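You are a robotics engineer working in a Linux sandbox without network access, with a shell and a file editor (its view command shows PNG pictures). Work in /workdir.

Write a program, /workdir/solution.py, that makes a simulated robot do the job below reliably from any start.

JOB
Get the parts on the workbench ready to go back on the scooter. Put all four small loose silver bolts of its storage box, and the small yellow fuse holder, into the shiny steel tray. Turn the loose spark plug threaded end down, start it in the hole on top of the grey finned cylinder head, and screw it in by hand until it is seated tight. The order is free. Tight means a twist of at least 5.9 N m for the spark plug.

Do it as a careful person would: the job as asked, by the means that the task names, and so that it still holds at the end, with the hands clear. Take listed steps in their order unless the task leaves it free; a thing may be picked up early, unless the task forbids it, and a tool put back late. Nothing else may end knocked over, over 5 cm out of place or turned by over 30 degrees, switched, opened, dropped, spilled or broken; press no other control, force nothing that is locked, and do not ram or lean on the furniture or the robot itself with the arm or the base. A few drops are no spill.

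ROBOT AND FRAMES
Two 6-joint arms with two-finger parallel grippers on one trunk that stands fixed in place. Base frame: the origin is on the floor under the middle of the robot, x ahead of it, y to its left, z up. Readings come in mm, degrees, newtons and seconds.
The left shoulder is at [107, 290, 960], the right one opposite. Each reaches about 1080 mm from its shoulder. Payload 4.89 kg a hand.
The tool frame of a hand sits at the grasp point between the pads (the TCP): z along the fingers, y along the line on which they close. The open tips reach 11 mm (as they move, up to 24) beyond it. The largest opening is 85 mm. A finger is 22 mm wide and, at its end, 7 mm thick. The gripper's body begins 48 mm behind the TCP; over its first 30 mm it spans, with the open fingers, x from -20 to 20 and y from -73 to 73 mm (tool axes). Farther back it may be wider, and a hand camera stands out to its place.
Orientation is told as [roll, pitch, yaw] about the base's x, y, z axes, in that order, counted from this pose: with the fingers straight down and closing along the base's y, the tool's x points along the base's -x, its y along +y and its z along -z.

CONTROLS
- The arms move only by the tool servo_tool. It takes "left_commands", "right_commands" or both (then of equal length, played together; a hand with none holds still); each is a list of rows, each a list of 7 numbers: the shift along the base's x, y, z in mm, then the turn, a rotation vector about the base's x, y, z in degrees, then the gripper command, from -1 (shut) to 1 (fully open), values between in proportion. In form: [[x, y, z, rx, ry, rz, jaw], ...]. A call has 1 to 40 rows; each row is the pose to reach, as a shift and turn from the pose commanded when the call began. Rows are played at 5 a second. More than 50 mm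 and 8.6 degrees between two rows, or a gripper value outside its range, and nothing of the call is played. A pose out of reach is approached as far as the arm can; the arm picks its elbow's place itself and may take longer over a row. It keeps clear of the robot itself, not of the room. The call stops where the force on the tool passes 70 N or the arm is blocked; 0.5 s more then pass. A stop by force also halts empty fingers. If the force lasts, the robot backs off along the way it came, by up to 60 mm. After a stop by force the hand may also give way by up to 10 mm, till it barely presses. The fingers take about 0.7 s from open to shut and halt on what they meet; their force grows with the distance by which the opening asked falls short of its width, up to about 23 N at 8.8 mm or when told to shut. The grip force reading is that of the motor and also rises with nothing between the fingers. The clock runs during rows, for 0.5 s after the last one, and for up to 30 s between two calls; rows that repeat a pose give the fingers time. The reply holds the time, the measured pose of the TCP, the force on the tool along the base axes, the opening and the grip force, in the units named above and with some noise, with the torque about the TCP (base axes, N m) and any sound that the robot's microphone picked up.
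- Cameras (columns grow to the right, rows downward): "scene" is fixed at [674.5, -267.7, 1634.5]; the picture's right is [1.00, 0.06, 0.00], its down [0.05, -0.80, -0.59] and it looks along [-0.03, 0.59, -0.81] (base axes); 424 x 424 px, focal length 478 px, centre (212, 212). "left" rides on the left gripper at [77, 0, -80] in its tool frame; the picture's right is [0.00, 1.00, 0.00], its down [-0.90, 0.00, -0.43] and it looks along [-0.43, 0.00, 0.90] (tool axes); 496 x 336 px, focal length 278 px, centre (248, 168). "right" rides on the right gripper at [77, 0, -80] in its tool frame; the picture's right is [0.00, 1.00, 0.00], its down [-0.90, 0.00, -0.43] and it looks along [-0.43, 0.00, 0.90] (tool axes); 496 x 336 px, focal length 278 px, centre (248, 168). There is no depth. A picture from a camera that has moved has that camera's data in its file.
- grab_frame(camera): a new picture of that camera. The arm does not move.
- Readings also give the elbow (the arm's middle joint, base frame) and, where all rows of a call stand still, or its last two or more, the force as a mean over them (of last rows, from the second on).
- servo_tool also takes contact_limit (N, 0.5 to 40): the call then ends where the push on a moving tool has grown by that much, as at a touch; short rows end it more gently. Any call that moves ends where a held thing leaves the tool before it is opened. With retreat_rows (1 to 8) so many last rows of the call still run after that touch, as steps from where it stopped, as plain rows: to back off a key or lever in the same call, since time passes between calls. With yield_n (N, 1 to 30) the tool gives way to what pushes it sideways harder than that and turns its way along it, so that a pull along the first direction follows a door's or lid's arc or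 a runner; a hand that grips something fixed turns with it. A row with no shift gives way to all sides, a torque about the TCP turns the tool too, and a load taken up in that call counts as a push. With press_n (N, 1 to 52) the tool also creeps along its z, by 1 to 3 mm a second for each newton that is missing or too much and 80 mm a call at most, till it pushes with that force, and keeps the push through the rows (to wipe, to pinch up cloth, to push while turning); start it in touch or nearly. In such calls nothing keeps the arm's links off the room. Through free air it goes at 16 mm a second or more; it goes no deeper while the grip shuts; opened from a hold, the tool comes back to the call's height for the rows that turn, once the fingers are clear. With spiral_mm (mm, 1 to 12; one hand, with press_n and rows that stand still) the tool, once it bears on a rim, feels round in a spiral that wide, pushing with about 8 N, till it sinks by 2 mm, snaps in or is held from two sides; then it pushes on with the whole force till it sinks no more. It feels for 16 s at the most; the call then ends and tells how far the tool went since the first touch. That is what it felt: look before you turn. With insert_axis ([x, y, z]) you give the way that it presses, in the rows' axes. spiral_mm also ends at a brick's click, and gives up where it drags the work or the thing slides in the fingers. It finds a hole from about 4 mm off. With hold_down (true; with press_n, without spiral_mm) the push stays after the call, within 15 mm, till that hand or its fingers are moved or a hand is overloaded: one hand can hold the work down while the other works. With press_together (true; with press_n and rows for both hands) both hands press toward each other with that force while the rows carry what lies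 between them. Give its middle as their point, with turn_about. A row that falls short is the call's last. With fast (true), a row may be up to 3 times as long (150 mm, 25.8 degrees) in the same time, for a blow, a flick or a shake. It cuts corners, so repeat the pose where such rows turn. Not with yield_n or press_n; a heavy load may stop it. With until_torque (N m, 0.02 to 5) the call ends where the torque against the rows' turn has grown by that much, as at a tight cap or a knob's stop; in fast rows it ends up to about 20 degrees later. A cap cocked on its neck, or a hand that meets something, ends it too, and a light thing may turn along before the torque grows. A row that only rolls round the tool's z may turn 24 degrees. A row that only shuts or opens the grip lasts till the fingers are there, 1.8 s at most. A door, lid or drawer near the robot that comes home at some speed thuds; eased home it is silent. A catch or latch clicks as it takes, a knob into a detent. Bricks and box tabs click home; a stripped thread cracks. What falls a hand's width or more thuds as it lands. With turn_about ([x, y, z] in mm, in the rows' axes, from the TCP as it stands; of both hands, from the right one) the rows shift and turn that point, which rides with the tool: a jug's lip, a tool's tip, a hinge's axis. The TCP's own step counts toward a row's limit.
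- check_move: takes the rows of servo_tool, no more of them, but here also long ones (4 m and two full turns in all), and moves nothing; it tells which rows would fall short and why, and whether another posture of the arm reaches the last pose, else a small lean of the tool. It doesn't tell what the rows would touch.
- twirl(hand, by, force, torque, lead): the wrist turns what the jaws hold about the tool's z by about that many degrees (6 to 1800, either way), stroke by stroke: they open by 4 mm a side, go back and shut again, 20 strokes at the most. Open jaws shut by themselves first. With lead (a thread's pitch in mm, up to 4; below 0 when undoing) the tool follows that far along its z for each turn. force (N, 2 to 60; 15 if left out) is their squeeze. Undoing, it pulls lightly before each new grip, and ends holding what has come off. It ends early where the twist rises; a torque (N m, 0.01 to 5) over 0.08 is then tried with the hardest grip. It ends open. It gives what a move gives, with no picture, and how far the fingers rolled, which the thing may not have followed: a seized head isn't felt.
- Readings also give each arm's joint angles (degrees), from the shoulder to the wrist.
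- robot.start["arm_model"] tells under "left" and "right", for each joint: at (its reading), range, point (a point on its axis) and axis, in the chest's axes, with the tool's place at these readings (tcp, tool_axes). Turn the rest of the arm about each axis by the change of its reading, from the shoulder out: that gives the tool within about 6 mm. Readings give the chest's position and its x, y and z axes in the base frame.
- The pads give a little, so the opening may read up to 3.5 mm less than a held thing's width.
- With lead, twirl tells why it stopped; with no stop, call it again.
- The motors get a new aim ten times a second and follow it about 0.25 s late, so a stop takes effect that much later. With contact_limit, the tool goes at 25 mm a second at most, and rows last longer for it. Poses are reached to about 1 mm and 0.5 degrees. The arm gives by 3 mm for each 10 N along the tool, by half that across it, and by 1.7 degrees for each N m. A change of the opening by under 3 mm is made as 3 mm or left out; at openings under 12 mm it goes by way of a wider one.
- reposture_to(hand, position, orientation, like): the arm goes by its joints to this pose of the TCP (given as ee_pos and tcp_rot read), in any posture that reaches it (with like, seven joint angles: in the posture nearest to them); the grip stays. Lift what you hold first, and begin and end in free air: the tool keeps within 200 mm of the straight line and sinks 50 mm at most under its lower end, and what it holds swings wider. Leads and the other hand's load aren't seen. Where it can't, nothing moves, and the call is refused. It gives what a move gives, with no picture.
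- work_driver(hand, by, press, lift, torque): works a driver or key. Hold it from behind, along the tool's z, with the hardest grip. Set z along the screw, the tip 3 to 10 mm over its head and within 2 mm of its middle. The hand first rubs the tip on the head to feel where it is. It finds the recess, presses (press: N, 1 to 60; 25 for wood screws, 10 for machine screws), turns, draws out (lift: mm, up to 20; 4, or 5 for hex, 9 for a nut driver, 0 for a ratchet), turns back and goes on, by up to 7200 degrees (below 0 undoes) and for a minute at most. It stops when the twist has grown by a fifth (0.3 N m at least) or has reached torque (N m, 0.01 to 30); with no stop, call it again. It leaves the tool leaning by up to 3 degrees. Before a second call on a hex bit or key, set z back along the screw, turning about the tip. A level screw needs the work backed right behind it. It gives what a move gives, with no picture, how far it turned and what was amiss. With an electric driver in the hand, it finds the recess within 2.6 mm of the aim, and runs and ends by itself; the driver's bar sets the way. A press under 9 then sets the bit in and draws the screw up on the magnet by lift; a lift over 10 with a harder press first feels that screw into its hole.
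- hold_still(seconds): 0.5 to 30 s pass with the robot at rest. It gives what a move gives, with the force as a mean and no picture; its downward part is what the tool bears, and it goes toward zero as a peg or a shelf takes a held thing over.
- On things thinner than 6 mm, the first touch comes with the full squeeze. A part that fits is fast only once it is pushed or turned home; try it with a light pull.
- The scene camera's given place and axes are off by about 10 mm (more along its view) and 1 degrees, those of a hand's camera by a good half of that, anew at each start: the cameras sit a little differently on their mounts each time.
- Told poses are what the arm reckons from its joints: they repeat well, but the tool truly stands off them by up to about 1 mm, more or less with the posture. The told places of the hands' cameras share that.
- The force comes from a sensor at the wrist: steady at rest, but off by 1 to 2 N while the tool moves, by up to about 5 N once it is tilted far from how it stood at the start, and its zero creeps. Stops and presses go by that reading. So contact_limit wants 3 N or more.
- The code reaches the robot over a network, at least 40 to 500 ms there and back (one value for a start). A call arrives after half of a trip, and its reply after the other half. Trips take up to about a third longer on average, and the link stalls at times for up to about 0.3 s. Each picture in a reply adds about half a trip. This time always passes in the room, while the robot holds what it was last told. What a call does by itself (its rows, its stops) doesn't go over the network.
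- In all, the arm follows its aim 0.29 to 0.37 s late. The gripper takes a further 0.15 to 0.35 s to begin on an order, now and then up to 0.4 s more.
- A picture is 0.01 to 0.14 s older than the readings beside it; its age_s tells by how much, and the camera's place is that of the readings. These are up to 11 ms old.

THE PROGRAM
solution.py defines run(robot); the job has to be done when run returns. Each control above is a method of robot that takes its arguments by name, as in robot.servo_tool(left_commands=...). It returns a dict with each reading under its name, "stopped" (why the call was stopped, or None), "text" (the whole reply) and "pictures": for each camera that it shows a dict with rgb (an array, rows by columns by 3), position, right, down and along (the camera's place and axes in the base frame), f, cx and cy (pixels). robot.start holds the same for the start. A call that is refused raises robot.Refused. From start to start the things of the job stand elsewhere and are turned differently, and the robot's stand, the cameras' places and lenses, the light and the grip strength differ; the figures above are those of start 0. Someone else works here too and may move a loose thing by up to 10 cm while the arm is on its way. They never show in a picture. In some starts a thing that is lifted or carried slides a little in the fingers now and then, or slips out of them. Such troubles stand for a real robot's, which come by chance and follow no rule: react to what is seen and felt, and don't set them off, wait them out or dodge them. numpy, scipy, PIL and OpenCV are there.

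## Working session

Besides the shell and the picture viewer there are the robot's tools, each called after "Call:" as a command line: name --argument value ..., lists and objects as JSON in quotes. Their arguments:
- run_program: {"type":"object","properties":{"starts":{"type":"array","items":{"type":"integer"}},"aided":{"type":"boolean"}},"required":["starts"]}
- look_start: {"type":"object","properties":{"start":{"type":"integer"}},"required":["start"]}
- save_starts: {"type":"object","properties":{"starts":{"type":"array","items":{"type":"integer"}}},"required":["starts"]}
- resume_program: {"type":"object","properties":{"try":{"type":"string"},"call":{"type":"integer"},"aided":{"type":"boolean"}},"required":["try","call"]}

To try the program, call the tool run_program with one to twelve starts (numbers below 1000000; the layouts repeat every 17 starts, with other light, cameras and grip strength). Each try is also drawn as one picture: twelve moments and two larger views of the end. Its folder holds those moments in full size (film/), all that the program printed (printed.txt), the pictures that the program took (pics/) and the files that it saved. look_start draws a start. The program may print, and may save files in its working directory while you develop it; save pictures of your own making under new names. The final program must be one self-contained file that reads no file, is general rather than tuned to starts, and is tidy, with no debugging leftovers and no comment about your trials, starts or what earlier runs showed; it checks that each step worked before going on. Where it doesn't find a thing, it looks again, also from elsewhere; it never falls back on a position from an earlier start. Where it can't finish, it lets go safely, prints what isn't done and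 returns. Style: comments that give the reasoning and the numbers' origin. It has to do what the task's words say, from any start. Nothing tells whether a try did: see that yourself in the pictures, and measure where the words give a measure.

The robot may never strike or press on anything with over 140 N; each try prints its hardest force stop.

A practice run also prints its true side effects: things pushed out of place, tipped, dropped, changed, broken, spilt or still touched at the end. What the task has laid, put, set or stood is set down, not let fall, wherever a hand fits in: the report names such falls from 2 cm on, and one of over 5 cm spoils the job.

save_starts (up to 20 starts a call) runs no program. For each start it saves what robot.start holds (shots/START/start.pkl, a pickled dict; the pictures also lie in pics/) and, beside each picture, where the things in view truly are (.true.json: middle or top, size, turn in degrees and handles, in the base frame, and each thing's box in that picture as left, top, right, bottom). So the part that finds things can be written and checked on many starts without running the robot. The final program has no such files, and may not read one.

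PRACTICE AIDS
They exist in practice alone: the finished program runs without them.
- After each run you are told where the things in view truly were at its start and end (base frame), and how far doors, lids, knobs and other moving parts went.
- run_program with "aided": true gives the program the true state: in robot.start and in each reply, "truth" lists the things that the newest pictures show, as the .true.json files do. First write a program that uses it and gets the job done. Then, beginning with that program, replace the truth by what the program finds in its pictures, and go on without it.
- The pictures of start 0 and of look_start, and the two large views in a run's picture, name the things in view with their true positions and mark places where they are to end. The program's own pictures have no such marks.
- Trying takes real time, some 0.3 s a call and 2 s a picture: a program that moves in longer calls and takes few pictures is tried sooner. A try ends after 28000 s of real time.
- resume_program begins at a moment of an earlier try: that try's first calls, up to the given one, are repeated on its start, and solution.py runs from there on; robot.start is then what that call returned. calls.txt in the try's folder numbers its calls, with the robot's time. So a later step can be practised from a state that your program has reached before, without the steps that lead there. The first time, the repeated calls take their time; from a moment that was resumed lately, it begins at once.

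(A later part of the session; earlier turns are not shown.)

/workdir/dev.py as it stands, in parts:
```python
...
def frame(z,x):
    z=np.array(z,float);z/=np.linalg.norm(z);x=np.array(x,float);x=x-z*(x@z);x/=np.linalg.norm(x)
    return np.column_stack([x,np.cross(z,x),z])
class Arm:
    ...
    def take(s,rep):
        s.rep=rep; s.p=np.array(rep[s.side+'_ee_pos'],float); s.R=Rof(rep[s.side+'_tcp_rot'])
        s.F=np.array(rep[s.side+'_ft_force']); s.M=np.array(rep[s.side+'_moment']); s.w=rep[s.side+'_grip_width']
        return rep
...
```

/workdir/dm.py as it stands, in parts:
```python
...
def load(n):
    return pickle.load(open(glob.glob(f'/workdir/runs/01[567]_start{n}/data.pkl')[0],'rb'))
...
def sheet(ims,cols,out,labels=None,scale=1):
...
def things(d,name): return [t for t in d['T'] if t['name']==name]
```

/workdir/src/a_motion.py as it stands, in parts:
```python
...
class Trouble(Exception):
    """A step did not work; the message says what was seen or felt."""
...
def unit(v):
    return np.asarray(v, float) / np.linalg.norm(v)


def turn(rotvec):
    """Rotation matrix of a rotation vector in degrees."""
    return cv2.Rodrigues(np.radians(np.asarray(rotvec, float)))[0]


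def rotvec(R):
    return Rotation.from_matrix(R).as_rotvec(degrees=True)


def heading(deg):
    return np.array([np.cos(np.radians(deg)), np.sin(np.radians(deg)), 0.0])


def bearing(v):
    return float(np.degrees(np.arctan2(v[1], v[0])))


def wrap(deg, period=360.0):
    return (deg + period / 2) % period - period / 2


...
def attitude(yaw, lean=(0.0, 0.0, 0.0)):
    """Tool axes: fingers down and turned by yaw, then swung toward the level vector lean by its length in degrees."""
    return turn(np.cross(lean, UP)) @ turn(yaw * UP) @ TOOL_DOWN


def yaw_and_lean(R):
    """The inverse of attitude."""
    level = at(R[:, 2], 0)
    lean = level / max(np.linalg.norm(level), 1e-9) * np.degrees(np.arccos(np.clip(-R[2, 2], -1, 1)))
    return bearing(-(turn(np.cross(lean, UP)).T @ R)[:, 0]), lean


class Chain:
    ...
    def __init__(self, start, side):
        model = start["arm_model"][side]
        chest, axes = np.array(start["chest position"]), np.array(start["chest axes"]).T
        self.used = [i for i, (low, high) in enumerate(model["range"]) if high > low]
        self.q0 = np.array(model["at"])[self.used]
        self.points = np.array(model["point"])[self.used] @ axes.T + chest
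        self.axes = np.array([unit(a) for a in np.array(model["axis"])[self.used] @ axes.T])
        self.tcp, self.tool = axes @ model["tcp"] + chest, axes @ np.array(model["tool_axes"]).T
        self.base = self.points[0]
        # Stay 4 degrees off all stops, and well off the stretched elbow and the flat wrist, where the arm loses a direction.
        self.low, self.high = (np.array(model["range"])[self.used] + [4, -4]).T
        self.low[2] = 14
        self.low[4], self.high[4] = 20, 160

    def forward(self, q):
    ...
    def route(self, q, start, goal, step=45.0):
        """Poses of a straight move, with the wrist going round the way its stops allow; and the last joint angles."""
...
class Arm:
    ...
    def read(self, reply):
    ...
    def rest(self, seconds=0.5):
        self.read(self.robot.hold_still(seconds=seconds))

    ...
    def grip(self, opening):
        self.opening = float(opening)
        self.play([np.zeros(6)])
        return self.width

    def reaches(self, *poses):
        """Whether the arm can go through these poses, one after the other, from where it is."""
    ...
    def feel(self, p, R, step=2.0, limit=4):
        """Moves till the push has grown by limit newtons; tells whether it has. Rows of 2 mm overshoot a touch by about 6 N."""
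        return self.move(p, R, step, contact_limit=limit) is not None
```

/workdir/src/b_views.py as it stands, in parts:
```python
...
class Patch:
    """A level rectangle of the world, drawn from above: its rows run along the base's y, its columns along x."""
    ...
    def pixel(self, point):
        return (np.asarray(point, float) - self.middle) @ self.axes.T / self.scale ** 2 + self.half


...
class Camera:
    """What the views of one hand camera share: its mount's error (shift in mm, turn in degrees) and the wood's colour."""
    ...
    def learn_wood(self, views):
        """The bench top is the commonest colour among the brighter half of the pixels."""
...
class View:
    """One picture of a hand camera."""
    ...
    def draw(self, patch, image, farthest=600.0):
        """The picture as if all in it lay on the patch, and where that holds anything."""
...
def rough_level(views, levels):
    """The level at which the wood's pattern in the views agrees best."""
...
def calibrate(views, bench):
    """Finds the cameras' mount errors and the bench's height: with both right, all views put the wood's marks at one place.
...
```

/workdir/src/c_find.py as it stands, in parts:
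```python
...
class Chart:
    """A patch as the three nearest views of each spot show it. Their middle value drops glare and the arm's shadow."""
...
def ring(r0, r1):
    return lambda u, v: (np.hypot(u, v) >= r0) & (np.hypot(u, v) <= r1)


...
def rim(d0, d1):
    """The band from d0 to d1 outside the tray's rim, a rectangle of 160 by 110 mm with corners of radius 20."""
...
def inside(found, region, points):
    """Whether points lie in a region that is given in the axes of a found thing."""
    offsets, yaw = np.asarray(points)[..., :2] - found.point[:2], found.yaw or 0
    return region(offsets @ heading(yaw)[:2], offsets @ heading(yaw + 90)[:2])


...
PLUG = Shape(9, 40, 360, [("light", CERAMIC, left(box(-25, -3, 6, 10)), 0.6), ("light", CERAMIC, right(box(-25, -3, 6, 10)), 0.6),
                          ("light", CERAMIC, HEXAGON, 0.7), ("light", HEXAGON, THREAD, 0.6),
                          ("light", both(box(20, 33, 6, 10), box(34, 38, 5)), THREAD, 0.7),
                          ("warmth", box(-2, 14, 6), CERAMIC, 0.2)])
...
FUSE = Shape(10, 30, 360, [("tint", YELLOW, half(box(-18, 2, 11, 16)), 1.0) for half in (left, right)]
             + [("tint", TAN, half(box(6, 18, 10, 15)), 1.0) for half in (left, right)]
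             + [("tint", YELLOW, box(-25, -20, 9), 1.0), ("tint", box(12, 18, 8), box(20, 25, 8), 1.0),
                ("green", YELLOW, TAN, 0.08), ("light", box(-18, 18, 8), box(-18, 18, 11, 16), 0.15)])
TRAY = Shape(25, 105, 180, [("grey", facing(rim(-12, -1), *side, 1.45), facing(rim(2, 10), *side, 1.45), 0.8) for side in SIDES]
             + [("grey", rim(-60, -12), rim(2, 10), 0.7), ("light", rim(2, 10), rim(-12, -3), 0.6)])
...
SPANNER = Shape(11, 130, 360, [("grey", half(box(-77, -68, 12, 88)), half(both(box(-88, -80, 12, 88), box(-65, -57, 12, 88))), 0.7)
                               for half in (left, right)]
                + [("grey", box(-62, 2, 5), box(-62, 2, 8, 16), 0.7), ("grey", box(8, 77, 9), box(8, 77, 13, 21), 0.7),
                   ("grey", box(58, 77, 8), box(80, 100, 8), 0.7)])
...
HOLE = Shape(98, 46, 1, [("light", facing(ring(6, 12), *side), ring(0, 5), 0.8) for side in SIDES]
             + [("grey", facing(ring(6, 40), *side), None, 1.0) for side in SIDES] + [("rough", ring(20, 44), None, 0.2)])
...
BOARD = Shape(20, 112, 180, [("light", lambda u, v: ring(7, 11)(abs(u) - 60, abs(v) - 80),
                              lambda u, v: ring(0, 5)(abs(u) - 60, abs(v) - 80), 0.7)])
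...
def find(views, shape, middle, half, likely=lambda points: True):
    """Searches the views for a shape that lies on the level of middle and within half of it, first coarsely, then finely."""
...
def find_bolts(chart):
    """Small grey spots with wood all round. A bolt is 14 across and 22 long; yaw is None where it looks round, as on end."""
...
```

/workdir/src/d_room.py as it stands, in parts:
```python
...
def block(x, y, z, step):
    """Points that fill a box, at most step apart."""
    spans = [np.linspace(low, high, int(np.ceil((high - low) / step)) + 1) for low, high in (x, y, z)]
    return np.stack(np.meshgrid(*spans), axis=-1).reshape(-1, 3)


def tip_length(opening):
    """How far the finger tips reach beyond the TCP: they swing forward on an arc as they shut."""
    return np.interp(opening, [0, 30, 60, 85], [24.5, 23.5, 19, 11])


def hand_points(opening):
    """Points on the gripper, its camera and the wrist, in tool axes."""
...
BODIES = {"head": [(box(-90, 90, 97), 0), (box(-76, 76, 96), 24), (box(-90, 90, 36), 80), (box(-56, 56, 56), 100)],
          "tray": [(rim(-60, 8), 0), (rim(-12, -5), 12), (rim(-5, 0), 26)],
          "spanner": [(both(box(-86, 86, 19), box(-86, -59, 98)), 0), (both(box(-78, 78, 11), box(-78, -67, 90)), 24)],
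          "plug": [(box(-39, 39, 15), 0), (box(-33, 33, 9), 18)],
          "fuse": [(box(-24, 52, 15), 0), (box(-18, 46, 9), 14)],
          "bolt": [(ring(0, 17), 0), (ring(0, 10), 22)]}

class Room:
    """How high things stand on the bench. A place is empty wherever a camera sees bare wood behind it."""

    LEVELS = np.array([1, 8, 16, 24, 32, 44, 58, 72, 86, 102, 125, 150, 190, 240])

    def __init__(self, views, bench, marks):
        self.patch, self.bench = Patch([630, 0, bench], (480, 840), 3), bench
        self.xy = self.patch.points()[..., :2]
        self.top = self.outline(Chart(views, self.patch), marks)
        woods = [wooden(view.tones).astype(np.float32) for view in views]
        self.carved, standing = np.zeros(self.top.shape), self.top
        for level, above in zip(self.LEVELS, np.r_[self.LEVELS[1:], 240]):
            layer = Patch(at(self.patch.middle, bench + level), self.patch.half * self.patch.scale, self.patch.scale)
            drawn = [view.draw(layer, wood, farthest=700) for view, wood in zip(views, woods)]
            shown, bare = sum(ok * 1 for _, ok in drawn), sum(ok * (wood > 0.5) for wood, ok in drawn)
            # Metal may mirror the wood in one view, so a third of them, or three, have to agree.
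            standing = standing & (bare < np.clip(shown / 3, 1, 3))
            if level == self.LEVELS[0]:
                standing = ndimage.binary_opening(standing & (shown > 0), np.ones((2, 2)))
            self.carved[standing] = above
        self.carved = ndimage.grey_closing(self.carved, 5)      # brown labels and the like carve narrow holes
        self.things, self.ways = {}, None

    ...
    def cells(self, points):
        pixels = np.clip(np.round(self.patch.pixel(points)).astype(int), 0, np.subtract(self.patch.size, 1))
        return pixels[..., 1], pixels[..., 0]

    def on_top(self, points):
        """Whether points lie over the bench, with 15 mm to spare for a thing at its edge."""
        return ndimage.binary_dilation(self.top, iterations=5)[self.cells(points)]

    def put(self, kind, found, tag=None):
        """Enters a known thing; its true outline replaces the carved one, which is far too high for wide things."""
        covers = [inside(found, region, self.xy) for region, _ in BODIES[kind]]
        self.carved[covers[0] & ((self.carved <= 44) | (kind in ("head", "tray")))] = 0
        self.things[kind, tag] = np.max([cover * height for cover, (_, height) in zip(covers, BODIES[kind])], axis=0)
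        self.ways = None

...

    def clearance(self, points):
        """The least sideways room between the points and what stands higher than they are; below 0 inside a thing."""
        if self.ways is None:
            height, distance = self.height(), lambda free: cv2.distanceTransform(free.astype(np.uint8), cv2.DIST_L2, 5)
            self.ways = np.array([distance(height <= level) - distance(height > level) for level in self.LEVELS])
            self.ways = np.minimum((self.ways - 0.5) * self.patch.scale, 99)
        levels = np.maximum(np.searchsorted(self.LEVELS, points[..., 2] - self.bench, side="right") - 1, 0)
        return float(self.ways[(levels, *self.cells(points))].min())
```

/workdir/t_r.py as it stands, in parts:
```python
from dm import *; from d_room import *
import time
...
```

```bash
cd /workdir; python3 - <<'E'
s=open('src/d_room.py').read()
s=s.replace("86, 102, 125, 150, 190, 240])","86, 100, 125, 150, 190, 260])").replace("np.r_[self.LEVELS[1:], 240]","np.r_[self.LEVELS[1:], 260]")
s=s.replace("self.things, self.ways = {}, None","self.things, self.ways = [], None")
i=s.index('    def put(self'); j=s.index('    def clearance(')
s=s[:i]+'''    def put(self, kind, found):
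        """Enters a known thing; its true outline replaces the carved one, which is far too high for wide things."""
        self.carved[inside(found, BODIES[kind][0][0], self.xy) & ((self.carved <= 44) | (kind in ("head", "tray")))] = 0
        self.things.append((kind, found))
        self.ways = None

    def take(self, found):
        self.things = [thing for thing in self.things if thing[1] is not found]
        self.ways = None

    def all(self, kind):
        return [found for name, found in self.things if name == kind]

    def vacant(self, points):
        """Where a small part may lie: on the bench, and neither within a known thing nor within a tall one."""
        taken = [inside(found, BODIES[kind][0][0], points) for kind, found in self.things if kind != "bolt"]
        return self.on_top(points) & (self.carved[self.cells(points)] <= 44) & ~np.any(taken, axis=0)

    def height(self):
        known = [inside(found, region, self.xy) * height for kind, found in self.things for region, height in BODIES[kind]]
        return np.max([self.carved, *known], axis=0)

'''+s[j:]
s=s.replace('''          "bolt": [(ring(0, 17), 0), (ring(0, 10), 22)]}''','''          "bolt": [(ring(0, 17), 0), (ring(0, 10), 22)],
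          "standing plug": [(ring(0, 12), 165)],
          "standing spanner": [(ring(0, 92), 256)]}''')
open('src/d_room.py','w').write(s)
E
cat > src/e_work.py <<'E'
from d_room import *

CAMERA, SIGHT = np.array([77.0, 0.0, -80.0]), unit([-0.43, 0.0, 0.90])      # a hand camera's place and axis in tool axes
SHAPES = {"tray": TRAY, "spanner": SPANNER, "fuse": FUSE, "plug": PLUG}
SURE = 0.7                                                                  # the least score at which a shape counts as seen

# One way to do something: what speaks against it (in mm of room), the arm, the fingers' opening and the tool's poses.
Option = namedtuple("Option", "cost arm opening poses")


class Workplace:
    """The two arms, of which one works while the other is parked, and what is known of the bench."""

    # The left camera's stations for a survey: x, y, the tool's yaw, and the angle by which the view slants forward.
    # Level views cover the reach; slanted ones show how high things are and make the camera's errors stand out.
    STATIONS = ((330, 480, 0, 0), (330, 130, 0, 0), (250, 100, 0, 48), (540, 130, 0, 0), (560, 230, -80, 25),
                (560, -20, 80, 25), (760, 130, 130, 0), (760, 480, 150, 0), (540, 480, 0, 0))

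    def __init__(self, robot):
        self.robot = robot
        self.arms = [Arm(robot, "left"), Arm(robot, "right")]
        self.cameras = {arm: Camera() for arm in self.arms}
        self.chest = robot.start["chest position"][2]
        self.arm = self.room = self.bench = self.marks = self.head = None
        self.surveys = 0

    def see(self):
        arm = self.arm
        arm.rest()                                              # a picture is older than the readings beside it
        picture = self.robot.grab_frame(camera=arm.side)["pictures"][arm.side]
        return View(picture, self.cameras[arm], arm.width)

    def park(self, arm):
        """Beside the robot, over shoulder height and out of the other arm's way."""
        self.arm, pose = arm, ([350, np.copysign(480, arm.chain.base[1]), self.chest + 190], TOOL_DOWN)
        arm.go(*pose) if self.room is None else self.travel(*pose)
        self.arm = None

    def use(self, arm):
        if self.arm not in (None, arm):
            self.park(self.arm)
        self.arm = arm

    def nearest(self, *points):
        """The arms, first the one that has less far to reach."""
        return sorted(self.arms, key=lambda arm: max(np.linalg.norm((p - arm.chain.base)[:2]) for p in points))

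    def sweep(self):
        """Pictures of all that the arms reach, from 240 mm over the shoulders; each new sweep takes them from elsewhere."""
        views, shift = [], min(self.surveys, 1) * 50 * heading(140 * self.surveys)
        for arm in sorted(self.arms, key=lambda arm: arm is not self.arm):
            self.use(arm)
            self.park(arm)
            self.use(arm)
            arm.opening, sign = 85, np.sign(arm.chain.base[1])
            for x, y, yaw, slant in self.STATIONS:
                R = attitude(sign * yaw, (slant - 25.5) * heading(sign * yaw))
                p = [x, sign * y, self.chest + 240] + shift - R @ CAMERA
                if arm.reaches((p, R)):
                    arm.go(p, R, within=10)
                    views.append(self.see())
        self.surveys += 1
        return views

    def survey(self):
        """Looks over the whole bench and enters in a new room what it finds."""
        if self.room is None:
            for arm in self.arms:
                self.park(arm)
        views = self.sweep()
        if self.bench is None:
            for camera in self.cameras.values():
                camera.learn_wood([view for view in views if view.camera is camera])
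            self.bench, self.marks = calibrate(views, rough_level(views, self.chest - np.arange(60, 340, 10)))
        room = self.room = Room(views, self.bench, self.marks)
        corners = room.xy[room.top & (np.linalg.norm(room.xy, axis=-1) < 1150)]
        middle, half = at((corners.min(axis=0) + corners.max(axis=0)) / 2, self.bench), np.ptp(corners, axis=0) / 2 + 15
        if self.head is None:                                   # it is bolted down, and the plug will hide its hole
            hole = find(views, HOLE, middle, half, room.on_top)
            if hole.score > SURE:
                self.head = hole._replace(yaw=find(views, BOARD, at(hole.point, self.bench), 6).yaw)
        if self.head:
            room.put("head", self.head)
        for kind, shape in SHAPES.items():
            found = find(views, shape, middle, half, room.on_top if shape.radius > 60 else room.vacant)
            if found.score > SURE:
                room.put(kind, found)
        for bolt in find_bolts(Chart(views, Patch(middle + 9 * UP, half, 1.2))):
            if bolt.score > 0.5 and room.vacant(bolt.point):
                room.put("bolt", bolt)

    def choose(self, options, enough=10, least=-6):
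        """The best option within reach. Room round the hand counts up to enough; the map is good to about 6 mm."""
        rated = []
        for option in options:
            hand = hand_points(option.opening)
            room = min(self.room.clearance(p + hand @ R.T) for p, R in option.poses)
            if room >= least:
                rated.append((option.cost - min(room, enough), option))
        return next((option for _, option in sorted(rated, key=lambda r: r[0]) if option.arm.reaches(*option.poses)), None)

    def travel(self, p, R):
        """Up, across and down, as low as is clear: what slips out then does not fall far."""
        arm, p = self.arm, np.asarray(p, float)
        points = np.vstack([hand_points(arm.opening), hand_points(arm.width)] + ([] if arm.load is None else [arm.load]))
        over, beside = (25, 12) if arm.load is None else (6, 8)
        for z in np.arange(min(arm.p[2], p[2]), self.bench + 420, 10):
            start, end = (at(arm.p, max(z, arm.p[2])), arm.R), (at(p, max(z, p[2])), R)
            poses = arm.chain.route(arm.q, start, end, step=15)[0] if arm.reaches(start) else None
            swept = np.array([pk + points @ Rk.T for pk, Rk in [start] + (poses or [])]) - over * UP
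            if poses and swept[..., 2].min() > self.bench + 8 and self.room.clearance(swept) > beside:
                break
        else:
            raise Trouble(f"the {arm.side} arm has no clear way to {np.round(p)}")
        for pose in start, end, (p, R):
            if np.linalg.norm(pose[0] - arm.p) > 1 or np.linalg.norm(rotvec(pose[1] @ arm.R.T)) > 0.5:
                arm.go(*pose)

    def look(self, point, distance, yaw):
        """A picture with the point in its middle, taken with the fingers open and about at this yaw."""
        arm, outward = self.arm, unit(at(point - self.arm.chain.base, 0))
        options = []
        for farther, lean, off in product((0, 50, 100), (0, 20, 35), (0, 30, -30, 70, -70, 120, -120)):
            R = attitude(yaw + off, lean * outward)
            p = point - R @ ((distance + farther) * SIGHT + CAMERA)
            options.append(Option(farther / 20 + lean / 10 + abs(off) / 30, arm, 85, [(p - 25 * UP, R), (p, R)]))
        option = self.choose(options, enough=15, least=12)
        if option is None:
            raise Trouble(f"the {arm.side} arm finds no place to look at {np.round(point)}")
        self.travel(*option.poses[-1])
        if arm.width < 80:
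            arm.grip(85)
        return self.see()

    def examine(self, kind, guess):
        """Finds a thing from close by, also if someone has moved it by up to 10 cm, and enters it anew."""
        arm, room = self.arm, self.room
        near, last = 200 if kind in ("bolt", "fuse", "plug") else 300, guess
        outward = bearing(guess.point - arm.chain.base)
        yaw = outward if guess.yaw is None else outward + wrap(guess.yaw - outward, 180)
        room.take(guess)
        for distance, off in (near, 0), (near + 120, 0), (near, 90), (near, -90), (near, 0):
            room.put(kind, last)
            view = self.look(last.point, distance, yaw + off)
            room.take(last)
            if kind == "bolt":
                bolts = [b for b in find_bolts(Chart([view], Patch(last.point, 135, 0.6))) if b.score > 0.4 and room.vacant(b.point)]
                found = min(bolts, key=lambda b: np.linalg.norm(b.point - last.point), default=None)
            else:
                found = find([view], SHAPES[kind], last.point - SHAPES[kind].height * UP, 115)
                found = found if found.score > SURE else None
            if found and distance == near and np.linalg.norm(found.point - last.point) < 25:
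                for other in room.all(kind):
                    if np.linalg.norm((other.point - found.point)[:2]) < 14:
                        room.take(other)
                room.put(kind, found)
                return found
            last = found or last
        raise Trouble(f"the {kind} is not to be seen near {np.round(guess.point)}")

    def pick(self, option, widths, load):
        """Closes the fingers at the option's pose; load is the points of the thing, in the base frame."""
        self.use(option.arm)
        arm, (p, R) = option.arm, option.poses[0]
        arm.opening = option.opening
        self.travel(p + 28 * UP, R)
        arm.go(p + 28 * UP, R, within=0.6)
        if arm.feel(p, R, step=4) and arm.p[2] > p[2] + 3:
            arm.go(p + 40 * UP, R)
            raise Trouble(f"the fingers met something {arm.p[2] - p[2]:.0f} mm over {np.round(p)}")
        width = arm.grip(0)
        if not widths[0] < width < widths[1]:
            arm.grip(option.opening)
            arm.go(p + 40 * UP, R)
            raise Trouble(f"the fingers closed to {width:.0f} mm at {np.round(p)}")
        arm.load, self.origin = (load - arm.p) @ arm.R, (arm.p, arm.R)

    def set_down(self, p, R, early=6):
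        """Lowers the load till it touches, at p or up to early mm higher, and lets go; tells whether it did."""
        arm = self.arm
        self.travel(p + 22 * UP, R)
        touched = arm.feel(p + 8 * UP, R, step=4) or arm.feel(p - 6 * UP, R)
        if not touched or arm.p[2] > p[2] + early:
            arm.go(p + 30 * UP, R)
            return False
        arm.go(arm.p + 1.5 * UP, R)                             # takes the push off, or the thing springs out
        arm.load = None
        arm.grip(arm.width + 13)
        arm.go(arm.p + 45 * UP, R)
        return True
E
sed -i 's/^from d_room import \*$/from d_room import *\nfrom itertools import product/' src/e_work.py
cat > src/f_parts.py <<'E'
from e_work import *

# Places in the tray's axes, far enough apart and from its walls for the open fingers. The first is for the fuse holder.
SLOTS = {"fuse": [(14, 18), (-28, -18)], "bolt": [(-42, 18), (-42, -18), (42, -18), (0, -18), (-21, 0), (21, -8)]}
TRAY_FLOOR = 2


def from_above(point, R, floor):
    """The tool's place that has the shut finger tips over the point, with their lowest corner 2 mm over the floor."""
    return at(point, floor + 2 + 11 * abs(R[2, 0]) + 12 * abs(R[2, 1])) - tip_length(12) * R[:, 2]


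def grips(arm, part, floor, openings, skews):
    """Ways to take a lying part from above: across it, or askew, leaning or less open where a neighbour is in the way."""
    outward = bearing(part.point - arm.chain.base)
    axis = outward if part.yaw is None else part.yaw
    for opening, skew, back, lean in product(openings, skews, (0, 180), (0, 15, -15, 30, -30)):
        yaw = axis + skew + back
        R = attitude(yaw, lean * heading(yaw))
        cost = (openings[0] - opening) / 3 + abs(lean) / 6 + abs(wrap(yaw - outward)) / 200
        yield Option(cost + (0 if part.yaw is None else abs(skew) / 8), arm, opening, [(from_above(part.point, R, floor), R)])


def stow(work, kind, guess, slots):
    """Takes one small part and sets it down in the first of the slots that is free."""
    room, tray = work.room, work.room.all("tray")[0]
    work.use(work.nearest(guess.point, tray.point)[0])
    arm, part = work.arm, work.examine(kind, guess)
    room.take(part)
    skews = (0, 12, -12) if kind == "fuse" else (0, 15, -15, 30, -30, 45, -45, 60, -60, 75, -75, 90)
    option = work.choose(grips(arm, part, work.bench, (38, 30) if kind == "fuse" else (36, 27), skews))
    if option is None:
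        raise Trouble(f"the fingers have no room at the {kind}")
    outline = block((-18, 46), (-9, 9), (-10, 2), 10) if kind == "fuse" else block((-9, 9), (-9, 9), (-9, 12), 10)
    try:
        work.pick(option, (4, 25), part.point + outline @ turn((part.yaw or 0) * UP).T)
    except Trouble:
        room.put(kind, part)
        raise
    # The part keeps its level: the tool only turns about the upright, to lay it along or across the tray.
    offset, R = arm.p - at(part.point, work.bench), arm.R
    axis = part.yaw if kind == "fuse" else yaw_and_lean(R)[0]
    for slot in list(slots):
        options = []
        for yaw in (0, 180) if kind == "fuse" else (0, 90, 180, 270):
            spin = wrap(tray.yaw + yaw - axis)
            u, v = slot[0] - (14 * heading(yaw)[0] if kind == "fuse" else 0), slot[1]
            place = at(tray.point + u * heading(tray.yaw) + v * heading(tray.yaw + 90), work.bench + TRAY_FLOOR)
            options.append(Option(abs(spin) / 100, arm, arm.width + 13, [(place + turn(spin * UP) @ offset, turn(spin * UP) @ R)]))
        option = work.choose(options)
        if option and work.set_down(*option.poses[0]):
            slots.remove(slot)
            break
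    else:
        raise Trouble(f"the {kind} finds no place in the tray")
    # The tray is loose too: see that it is still under the place.
    tips = option.poses[0][0] + 24 * option.poses[0][1][:, 2]
    if not inside(work.examine("tray", tray), rim(-60, -8), tips):
        raise Trouble(f"the {kind} was set down beside the tray")
E
sed -i 's/"fuse": \[(14, 18), (-28, -18)\]/"fuse": [(21, 18), (21, 0)]/' src/f_parts.py
cat > devlog.py <<'E'
"""dev only: logs calls of the job's methods with their results"""
import sys,time,pickle,traceback,numpy as np
sys.path.insert(0,'/workdir/src')
np.set_printoptions(precision=1,suppress=True,linewidth=200)
OUT=open('log.txt','w'); STATE={'clock':0,'truth':{}, 'n':0}
def log(*a): print('%6.1f #%d'%(STATE['clock'],STATE['n']),*a,file=OUT,flush=True)
class Spy:
    def __init__(s,robot): s.r=robot; s.start=robot.start; s.Refused=robot.Refused; s.note(robot.start)
    def note(s,rep):
        STATE['clock']=rep.get('clock',STATE['clock']); STATE['rep']=rep
        T=rep.get('truth') or []
        for name in {t['name'] for t in T}: STATE['truth'][name]=[t for t in T if t['name']==name]
        if rep.get('stopped'): log('   stopped:',rep['stopped'][:110])
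        for l in rep.get('text','').split('\n'):
            if 'sound' in l.lower() or 'heard' in l.lower(): log('   ',l[:150])
    def __getattr__(s,name):
        f=getattr(s.r,name)
        def g(**k):
            rep=f(**k); STATE['n']+=1; s.note(rep); return rep
        return g
def short(x):
    if hasattr(x,'_fields') and 'poses' in x._fields:
        from a_motion import yaw_and_lean
        y,l=yaw_and_lean(x.poses[0][1]); return f'Opt({x.cost:.1f} {x.arm.side} {x.opening:.0f} {x.poses[0][0]} yaw {y:.0f} lean {l[:2]})'
    if hasattr(x,'_fields'): return f'F({x.score:.2f} {x.point} {x.yaw if x.yaw is None else round(x.yaw)})'
    if isinstance(x,np.ndarray): return str(x) if x.size<=3 else ''
    if isinstance(x,(tuple,list)): return '('+','.join(short(v) for v in x[:6])+')'
    if isinstance(x,(str,int,bool,type(None))): return str(x)
    if isinstance(x,float): return '%.1f'%x
    return ''
def trace(owner,*names):
    for name in names:
        def make(f,name):
            def g(*a,**k):
                t=time.process_time()
                try: r=f(*a,**k)
                except Exception as e: log(name,' '.join(short(x) for x in a),'!!',type(e).__name__,e); raise
                log(name,' '.join(short(x) for x in a),'->',short(r),'[%.0fs]'%(time.process_time()-t)); return r
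            return g
        setattr(owner,name,make(getattr(owner,name),name))
def truth(name): return [(t['centre'],t['yaw'],t['tilt']) for t in STATE['truth'].get(name,[])]
E
cat > solution.py <<'E'
import sys; sys.path.insert(0,'/workdir')
from devlog import *
import e_work, f_parts
from f_parts import *
trace(Workplace,'survey','examine','pick','set_down','choose'); trace(e_work,'find','calibrate','rough_level')
def run(robot):
    work=Workplace(Spy(robot))
    try:
        work.survey(); log([(k,short(f)) for k,f in work.room.things]); log('marks',len(work.marks),[c.mount for c in work.cameras.values()])
        for n in ('box bolt','fuse holder','parts tray','spark plug','cylinder head','plug spanner'): log(n,truth(n))
        pickle.dump((work.room,work.bench,[c.mount for c in work.cameras.values()]),open('room.pkl','wb'))
        slots={k:list(v) for k,v in SLOTS.items()}
        stow(work,'fuse',work.room.all('fuse')[0],slots['fuse'])
        for k in range(4):
            stow(work,'bolt',work.room.all('bolt')[0],slots['bolt'])
    except Exception: log(traceback.format_exc())
E
cat > t_x.py <<'E'
from dm import *; from e_work import *
st=pickle.load(open('shots/0/start.pkl','rb'))
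class R: start=st
w=Workplace(R)
for arm in w.arms:
    sign=np.sign(arm.chain.base[1]); q=arm.q; here=(arm.p,arm.R)
    goal=(np.array([350,480*sign,1150.]),TOOL_DOWN); q=arm.chain.route(q,here,goal)[1]; here=goal
    for x,y,yaw,slant in w.STATIONS:
        Rr=attitude(sign*yaw,(slant-25.5)*heading(sign*yaw)); p=np.array([x,sign*y,1200])-Rr@CAMERA
        P,e=arm.chain.route(q,here,(p,Rr)); print(arm.side,x,y,p,e,len(P or []))
        if e is not None: q=e; here=(p,Rr)
E
python3 t_x.py
```

```text
left 330 480 [ 365.06  480.   1094.64] [-27.23 -12.51 105.83  70.34 101.35 -24.91] 4
left 330 130 [ 365.06  130.   1094.64] [19.83  0.19 94.33 70.36 81.59 18.04] 8
left 250 100 [ 351.75  100.   1155.56] [ 37.29 -18.42 110.66 110.48 103.4   35.13] 6
left 540 130 [ 575.06  130.   1094.64] [13.8  26.26 61.69 63.1  84.1  12.5 ] 6
left 560 230 [ 573.25  154.86 1119.33] [ 14.14   9.73  82.76  92.27  90.54 -65.84] 14
left 560 -20 [ 573.25   55.14 1119.33] [ 22.94  16.76  74.08  90.95  89.5  102.94] 21
left 760 130 [ 737.47  156.86 1094.64] [  4.53  19.83  81.67 119.96  72.08 137.41] 10
left 760 480 [ 729.64  497.53 1094.64] [-25.64  13.54  89.13 117.75  69.18 127.15] 8
left 540 480 [ 575.06  480.   1094.64] [-18.    17.08  74.62  67.26  97.56 -16.34] 25
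right 330 480 [ 365.06 -480.   1094.64] [-27.24 -12.49 105.82  70.35 101.36 -24.93] 4
right 330 130 [ 365.06 -130.   1094.64] [19.81  0.19 94.33 70.35 81.61 18.  ] 8
right 250 100 [ 351.75 -100.   1155.56] [ 37.26 -18.44 110.67 110.47 103.4   35.09] 6
right 540 130 [ 575.06 -130.   1094.64] [13.78 26.28 61.66 63.08 84.11 12.48] 6
right 560 230 [ 573.25 -154.86 1119.33] [ 14.14   9.73  82.75  92.26  90.54 -65.86] 14
right 560 -20 [ 573.25  -55.14 1119.33] [ 22.92  16.74  74.1   90.95  89.51 102.91] 21
right 760 130 [ 737.47 -156.86 1094.64] [  4.51  19.8   81.71 119.95  72.08 137.38] 10
right 760 480 [ 729.64 -497.53 1094.64] [-25.66  13.53  89.14 117.73  69.18 127.12] 8
right 540 480 [ 575.06 -480.   1094.64] [-18.    17.11  74.58  67.24  97.57 -16.36] 25
```

Call:
run_program --starts '[0]' --aided true

```text
start 0: the program ran to its end; ended at 91 s after 59 calls; force stops 0; side effects: none; picture: runs/023_start0/film.png
truly, at the start (base frame, mm): box bolt middle [818.0, 31.0, 807.0], turned -48.0 degrees; parts tray middle [827.0, 163.0, 812.0], turned -45.0 degrees; box bolt middle [740.0, 66.0, 807.0], turned -51.0 degrees; box bolt middle [650.0, 39.0, 811.0], turned 18.0 degrees; box bolt middle [598.0, 143.0, 811.0], turned 109.0 degrees; fuse holder middle [812.0, 321.0, 806.0], turned -2.0 degrees; cylinder head middle [905.0, 368.0, 849.0], turned -45.0 degrees; drive case cover middle [658.0, 473.0, 813.0], turned -45.0 degrees; plug spanner middle [766.0, 635.0, 811.0], turned 45.0 degrees; lid middle [849.0, 792.0, 1015.0], turned -35.0 degrees; spark plug middle [697.0, 245.0, 808.0], turned -45.0 degrees
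truly, at the end (base frame, mm): box bolt middle [818.0, 31.0, 807.0], turned -48.0 degrees; parts tray middle [827.0, 163.0, 812.0], turned -45.0 degrees; box bolt middle [740.0, 66.0, 807.0], turned -51.0 degrees; box bolt middle [650.0, 39.0, 811.0], turned 18.0 degrees; box bolt middle [598.0, 143.0, 811.0], turned 109.0 degrees; fuse holder middle [812.0, 321.0, 806.0], turned -2.0 degrees; cylinder head middle [905.0, 368.0, 849.0], turned -45.0 degrees
truly, parts that move: left bench drawer slides from 0 (shut) to 340 (open) mm: 0 at the start, 0 to 0 on the way, 0 at the end
```

```bash
cd /workdir; cat runs/023_start0/log.txt | cut -c1-400
```

```text
  90.4 #59 rough_level (,,,,,)  -> 790.0 [5s]
  90.4 #59 calibrate (,,,,,) 790.0 -> (800.1,) [8s]
  90.4 #59 survey  !! AttributeError 'Shape' object has no attribute 'score'
  90.4 #59 Traceback (most recent call last):
  File "solution.py", line 9, in run
    work.survey(); log([(k,short(f)) for k,f in work.room.things]); log('marks',len(work.marks),[c.mount for c in work.cameras.values()])
    ~~~~~~~~~~~^^
  File "/workdir/devlog.py", line 36, in g
    try: r=f(*a,**k)
           ~^^^^^^^^
  File "/workdir/src/e_work.py", line 80, in survey
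    hole = find(views, HOLE, middle, half, room.on_top)
  File "/workdir/devlog.py", line 38, in g
    log(name,' '.join(short(x) for x in a),'->',short(r),'[%.0fs]'%(time.process_time()-t)); return r
             ~~~~~~~~^^^^^^^^^^^^^^^^^^^^^
  File "/workdir/devlog.py", line 38, in <genexpr>
    log(name,' '.join(short(x) for x in a),'->',short(r),'[%.0fs]'%(time.process_time()-t)); return r
                      ~~~~~^^^
  File "/workdir/devlog.py", line 25, in short
    if hasattr(x,'_fields'): return f'F({x.score:.2f} {x.point} {x.yaw if x.yaw is None else round(x.yaw)})'
                                         ^^^^^^^
AttributeError: 'Shape' object has no attribute 'score'
```

```bash
cd /workdir; df -h . | tail -1; ls runs/023_start0/pics | head -12; cat runs/023_start0/pics/$(ls runs/023_start0/pics | sed -n 9p) | head -c 600; python3 - <<'E'
s=open('/workdir/devlog.py').read()
s=s.replace("    if hasattr(x,'_fields'): return f'F(","    if hasattr(x,'_fields') and 'score' not in x._fields: return 'shape%d'%x.radius\n    if hasattr(x,'_fields'): return f'F(")
s=s.replace("rep=f(**k); STATE['n']+=1; s.note(rep); return rep","rep=f(**k); STATE['n']+=1; s.note(rep); pickle.dump((name,k,rep),REC); REC.flush(); return rep")
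s=s.replace("OUT=open('log.txt','w');","OUT=open('log.txt','w'); REC=open('rec.pkl','wb');")
s=s.replace("s.note(robot.start)","s.note(robot.start); pickle.dump(('start',{},robot.start),REC)")
open('/workdir/devlog.py','w').write(s)
E
```

```text
/dev/vda        252G  2.3G   79G   3% /
000_left.json
000_left.png
000_right.json
000_right.png
000_scene.json
000_scene.png
007_left.json
007_left.png
011_left.json
011_left.png
014_left.json
014_left.png
{"position": [329.8, 129.1, 1199.5], "right": [0.0009, 1.0, 0.0011], "down": [1.0, -0.0009, -0.0025], "along": [-0.0025, 0.0011, -1.0], "f": 277.7, "cx": 248.0, "cy": 168.0, "age_s": 0.045}
```

Call:
run_program --starts '[0]' --aided true

```text
start 0: the program ran to its end; ended at 91 s after 59 calls; force stops 0; side effects: none; picture: runs/024_start0/film.png
truly, at the start (base frame, mm): box bolt middle [818.0, 31.0, 807.0], turned -48.0 degrees; parts tray middle [827.0, 163.0, 812.0], turned -45.0 degrees; box bolt middle [740.0, 66.0, 807.0], turned -51.0 degrees; box bolt middle [650.0, 39.0, 811.0], turned 18.0 degrees; box bolt middle [598.0, 143.0, 811.0], turned 109.0 degrees; fuse holder middle [812.0, 321.0, 806.0], turned -2.0 degrees; cylinder head middle [905.0, 368.0, 849.0], turned -45.0 degrees; drive case cover middle [658.0, 473.0, 813.0], turned -45.0 degrees; plug spanner middle [766.0, 635.0, 811.0], turned 45.0 degrees; lid middle [849.0, 792.0, 1015.0], turned -35.0 degrees; spark plug middle [697.0, 245.0, 808.0], turned -45.0 degrees
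truly, at the end (base frame, mm): box bolt middle [818.0, 31.0, 807.0], turned -48.0 degrees; parts tray middle [827.0, 163.0, 812.0], turned -45.0 degrees; box bolt middle [740.0, 66.0, 807.0], turned -51.0 degrees; box bolt middle [650.0, 39.0, 811.0], turned 18.0 degrees; box bolt middle [598.0, 143.0, 811.0], turned 109.0 degrees; fuse holder middle [812.0, 321.0, 806.0], turned -2.0 degrees; cylinder head middle [905.0, 368.0, 849.0], turned -45.0 degrees
truly, parts that move: left bench drawer slides from 0 (shut) to 340 (open) mm: 0 at the start, 0 to 0 on the way, 0 at the end
```

```bash
cd /workdir; cat runs/024_start0/log.txt | cut -c1-400
```

```text
  90.4 #59 rough_level (,,,,,)  -> 790.0 [4s]
  90.4 #59 calibrate (,,,,,) 790.0 -> (799.9,) [9s]
  90.4 #59 find (,,,,,) shape46 [705.  283.5 799.9] [411.  439.5]  -> F(0.85 [858.5 368.5 897.9] 0) [1s]
  90.4 #59 find (,,,,,) shape112 [858.5 368.5 799.9] 6 -> F(0.45 [861.5 371.5 819.9] 156) [1s]
  90.4 #59 find (,,,,,) shape105 [705.  283.5 799.9] [411.  439.5]  -> F(0.90 [824.  161.5 824.9] 137) [5s]
  90.4 #59 find (,,,,,) shape130 [705.  283.5 799.9] [411.  439.5]  -> F(0.63 [773.  540.5 810.9] 49) [4s]
  90.4 #59 find (,,,,,) shape30 [705.  283.5 799.9] [411.  439.5]  -> F(0.20 [836.   47.5 809.9] 4) [5s]
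  90.4 #59 find (,,,,,) shape40 [705.  283.5 799.9] [411.  439.5]  -> F(1.15 [697.5 244.5 808.9] 46) [5s]
  90.4 #59 survey  -> None [38s]
  90.4 #59 [('head', 'F(0.85 [858.5 368.5 897.9] 156)'), ('tray', 'F(0.90 [824.  161.5 824.9] 137)'), ('plug', 'F(1.15 [697.5 244.5 808.9] 46)'), ('bolt', 'F(1.00 [818.5  28.6 808.9] 139)'), ('bolt', 'F(1.00 [649.2  38.  808.9] None)'), ('bolt', 'F(1.00 [738.4  66.1 808.9] 137)'), ('bolt', 'F(1.00 [598.8 141.9 808.9] None)'), ('bolt', 'F(1.00 [924.2 272.7 808.9] None)'), ('bolt', 'F(1.00 [963.7 43
  90.4 #59 marks 689 [array([ 2.4,  2.7,  8.4,  0.4, -0.1, -0.2]), array([-5.2,  0.8,  6. , -0.3,  0.6, -0.4])]
  90.4 #59 box bolt [([818.0, 31.0, 807.0], -48.0, 90), ([740.0, 66.0, 807.0], -51.0, 90), ([650.0, 39.0, 811.0], 18.0, 0), ([598.0, 143.0, 811.0], 109.0, 0)]
  90.4 #59 fuse holder [([812.0, 321.0, 806.0], -2.0, 0)]
  90.4 #59 parts tray [([827.0, 163.0, 812.0], -45.0, 0)]
  90.4 #59 spark plug [([697.0, 245.0, 808.0], -45.0, 90)]
  90.4 #59 cylinder head [([905.0, 368.0, 849.0], -45.0, 0)]
  90.4 #59 plug spanner [([766.0, 635.0, 811.0], 45.0, 94)]
  90.4 #59 Traceback (most recent call last):
  File "solution.py", line 13, in run
    stow(work,'fuse',work.room.all('fuse')[0],slots['fuse'])
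                     ~~~~~~~~~~~~~~~~~~~~~^^^
IndexError: list index out of range
```

```bash
cd /workdir; cat > rp.py <<'E'
"""offline access to a recorded run"""
import glob,pickle,re
from dm import *
def records(run):
    f=open(glob.glob(f'/workdir/runs/{run}*/rec.pkl')[0],'rb'); out=[]
    while True:
        try: out.append(pickle.load(f))
        except EOFError: return out
class Replay:
    class Refused(Exception): pass
    def __init__(s,run): s.rec=records(run); s.start=s.rec[0][2]; s.k=0
    def __getattr__(s,name):
        def g(**k):
            s.k+=1; n,_,rep=s.rec[s.k]; assert n==name,(s.k,n,name); return rep
        return g
def run_views(run):
    """all views of a run (with .call, .rgb), cameras calibrated from the first 18"""
    from b_views import View,Camera,calibrate,rough_level
    import os
    rec=records(run); C={'left':Camera(),'right':Camera()}; V=[]; w={}
    for k,(n,a,rep) in enumerate(rec):
        for s in C:
            if s+'_grip_width' in rep: w[s]=rep[s+'_grip_width']
        if n=='grab_frame' and a['camera'] in C:
            s=a['camera']; v=View(rep['pictures'][s],C[s],w[s]); v.call=k; v.side=s; v.rgb=rep['pictures'][s]['rgb'].astype(np.float32); v.truth=rep.get('truth'); V.append(v)
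    for c in C.values(): c.learn_wood([v for v in V[:18] if v.camera is c])
    p=glob.glob(f'/workdir/runs/{run}*/')[0]+'cal.pkl'
    if not os.path.exists(p):
        b,m=calibrate(V[:18],rough_level(V[:18],range(760,850,10))); pickle.dump((b,m,{s:C[s].mount for s in C}),open(p,'wb'))
    b,m,M=pickle.load(open(p,'rb'))
    for s in C: C[s].mount[:]=M[s]
    T={}
    for n,a,rep in rec[:60]:
        for t in rep.get('truth') or []:
            L=T.setdefault(t['name'],[])
            if all(np.linalg.norm(np.subtract(t['centre'],o['centre']))>5 for o in L): L.append(t)
    return V,b,m,T
def colour(chart):
    l,w,g=np.moveaxis(chart.tones+[0,0.65,0.03],-1,0)
    rgb=np.dstack([l+w/2-g/3,l+2*g/3,l-w/2-g/3]); return (np.exp(rgb)*130*chart.seen[...,None])[::-1]
E
cat > t_x.py <<'E'
from rp import *; from d_room import *
V,b,m,T=run_views('024_start0')
ims=[colour(Chart(V[:18],Patch([750,330,b+h],(330,420),1.4))) for h in (10,98)]
sheet(ims,2,'v/a.png')
sheet([v.rgb for v in V[:18] if v.side=='left'],3,'v/b.png',scale=0.8)
E
python3 t_x.py
```

```text
(no output)
```

View /workdir/v/a.png

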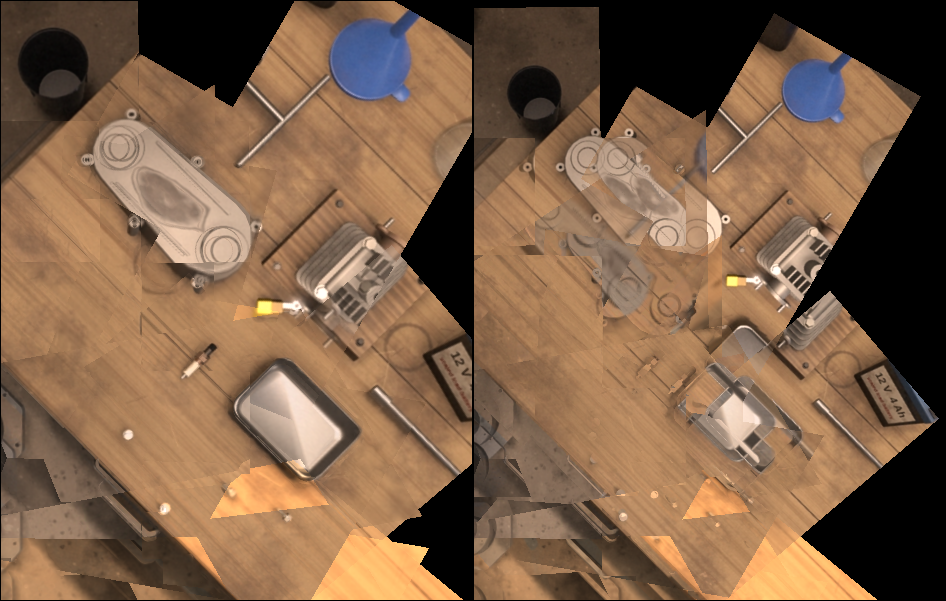

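View /workdir/v/b.png

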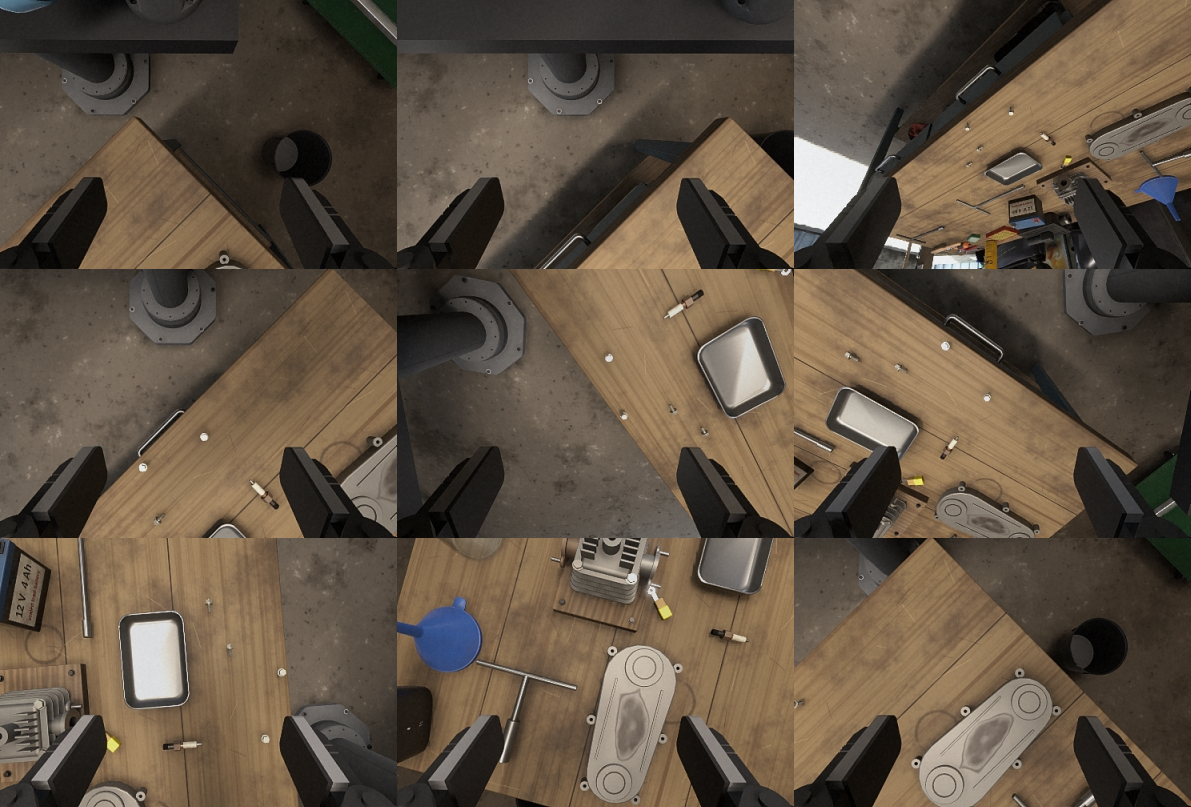

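```bash
cd /workdir; cat > t_x.py <<'E'
from dm import *; from e_work import *
st=pickle.load(open('shots/0/start.pkl','rb'))
class R: start=st
w=Workplace(R)
def cover(ST):
    V=[]
    for arm in w.arms:
        sign=np.sign(arm.chain.base[1]); q=arm.q; here=(arm.p,arm.R)
        goal=(np.array([350,480*sign,1150.]),TOOL_DOWN); q=arm.chain.route(q,here,goal)[1]; here=goal; rows=0
        for x,y,yaw,slant in ST:
            Rr=attitude(sign*yaw,(slant-25.5)*heading(sign*yaw)); c=np.array([x,sign*y,1200]); p=c-Rr@CAMERA
            P,e=arm.chain.route(q,here,(p,Rr))
            if e is None: print('no reach',x,y); continue
            if sign>0: print((x,y),round(p[2]),round(e[2]),len(P),end=' | ')
            q=e; here=(p,Rr)
            pic=dict(rgb=np.zeros((336,496,3),np.uint8),position=c,right=Rr@[0,1,0],down=Rr@[-.9,0,-.43],along=Rr@SIGHT,f=278,cx=248,cy=168)
            V.append(View(pic,Camera(),85))
    print()
    ims=[]
    for h in (0,98):
        P=Patch([650,0,800+h],(450,850),5); pts=P.points()
        n=sum(v.draw(P,v.raw)[1]&(np.linalg.norm(pts-v.pose()[0],axis=-1)<560) for v in V)
        im=np.array([[0,0,0],[255,0,0],[255,200,0],[0,200,0],[0,120,255]],np.uint8)[np.minimum(n,4)]
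        d=np.minimum(*[np.linalg.norm((pts-a.chain.base)[...,:2],axis=-1) for a in w.arms]); im[np.abs(d-920)<3]=255
        for x in (300,600,900): im[:,int(P.pixel([x,0,0])[0])]=128
        ims.append(im[::-1])
    return ims
A=((400,450,0,5),(400,130,0,5),(300,130,0,45),(540,130,0,15),(560,230,-80,25),(560,20,80,25),(690,150,0,28),(720,470,0,28),(760,330,150,5),(560,480,0,15))
B=((400,430,0,5),(400,130,0,5),(520,130,0,30),(600,260,-75,25),(690,150,0,28),(730,430,0,28),(640,420,65,25),(780,330,150,5),(620,60,90,20))
C=((420,430,0,8),(420,130,0,8),(540,130,0,25),(620,260,-75,25),(690,150,0,28),(730,430,0,28),(560,430,0,25),(660,400,70,25),(780,330,150,5),(620,60,90,20))
sheet(cover(A)+cover(B)+cover(C),6,'v/a.png',scale=1.4)
E
python3 t_x.py
```

```text
(400, 450) 1098 98 3 | (400, 130) 1098 87 8 | (300, 130) 1150 109 5 | (540, 130) 1107 69 5 | (560, 230) 1119 83 12 | (560, 20) 1119 78 21 | (690, 150) 1123 46 11 | (720, 470) 1123 51 8 | (760, 330) 1098 89 22 | (560, 480) 1107 77 23 | 
(400, 430) 1098 99 3 | (400, 130) 1098 87 7 | (520, 130) 1126 80 4 | (600, 260) 1119 78 10 | (690, 150) 1123 46 10 | (730, 430) 1123 49 7 | (640, 420) 1119 76 9 | (780, 330) 1098 85 14 | (620, 60) 1113 77 10 | 
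(420, 430) 1101 97 4 | (420, 130) 1101 85 7 | (540, 130) 1119 74 4 | (620, 260) 1119 74 10 | (690, 150) 1123 46 10 | (730, 430) 1123 49 7 | (560, 430) 1119 83 4 | (660, 400) 1119 74 9 | (780, 330) 1098 85 13 | (620, 60) 1113 77 10 | 
```

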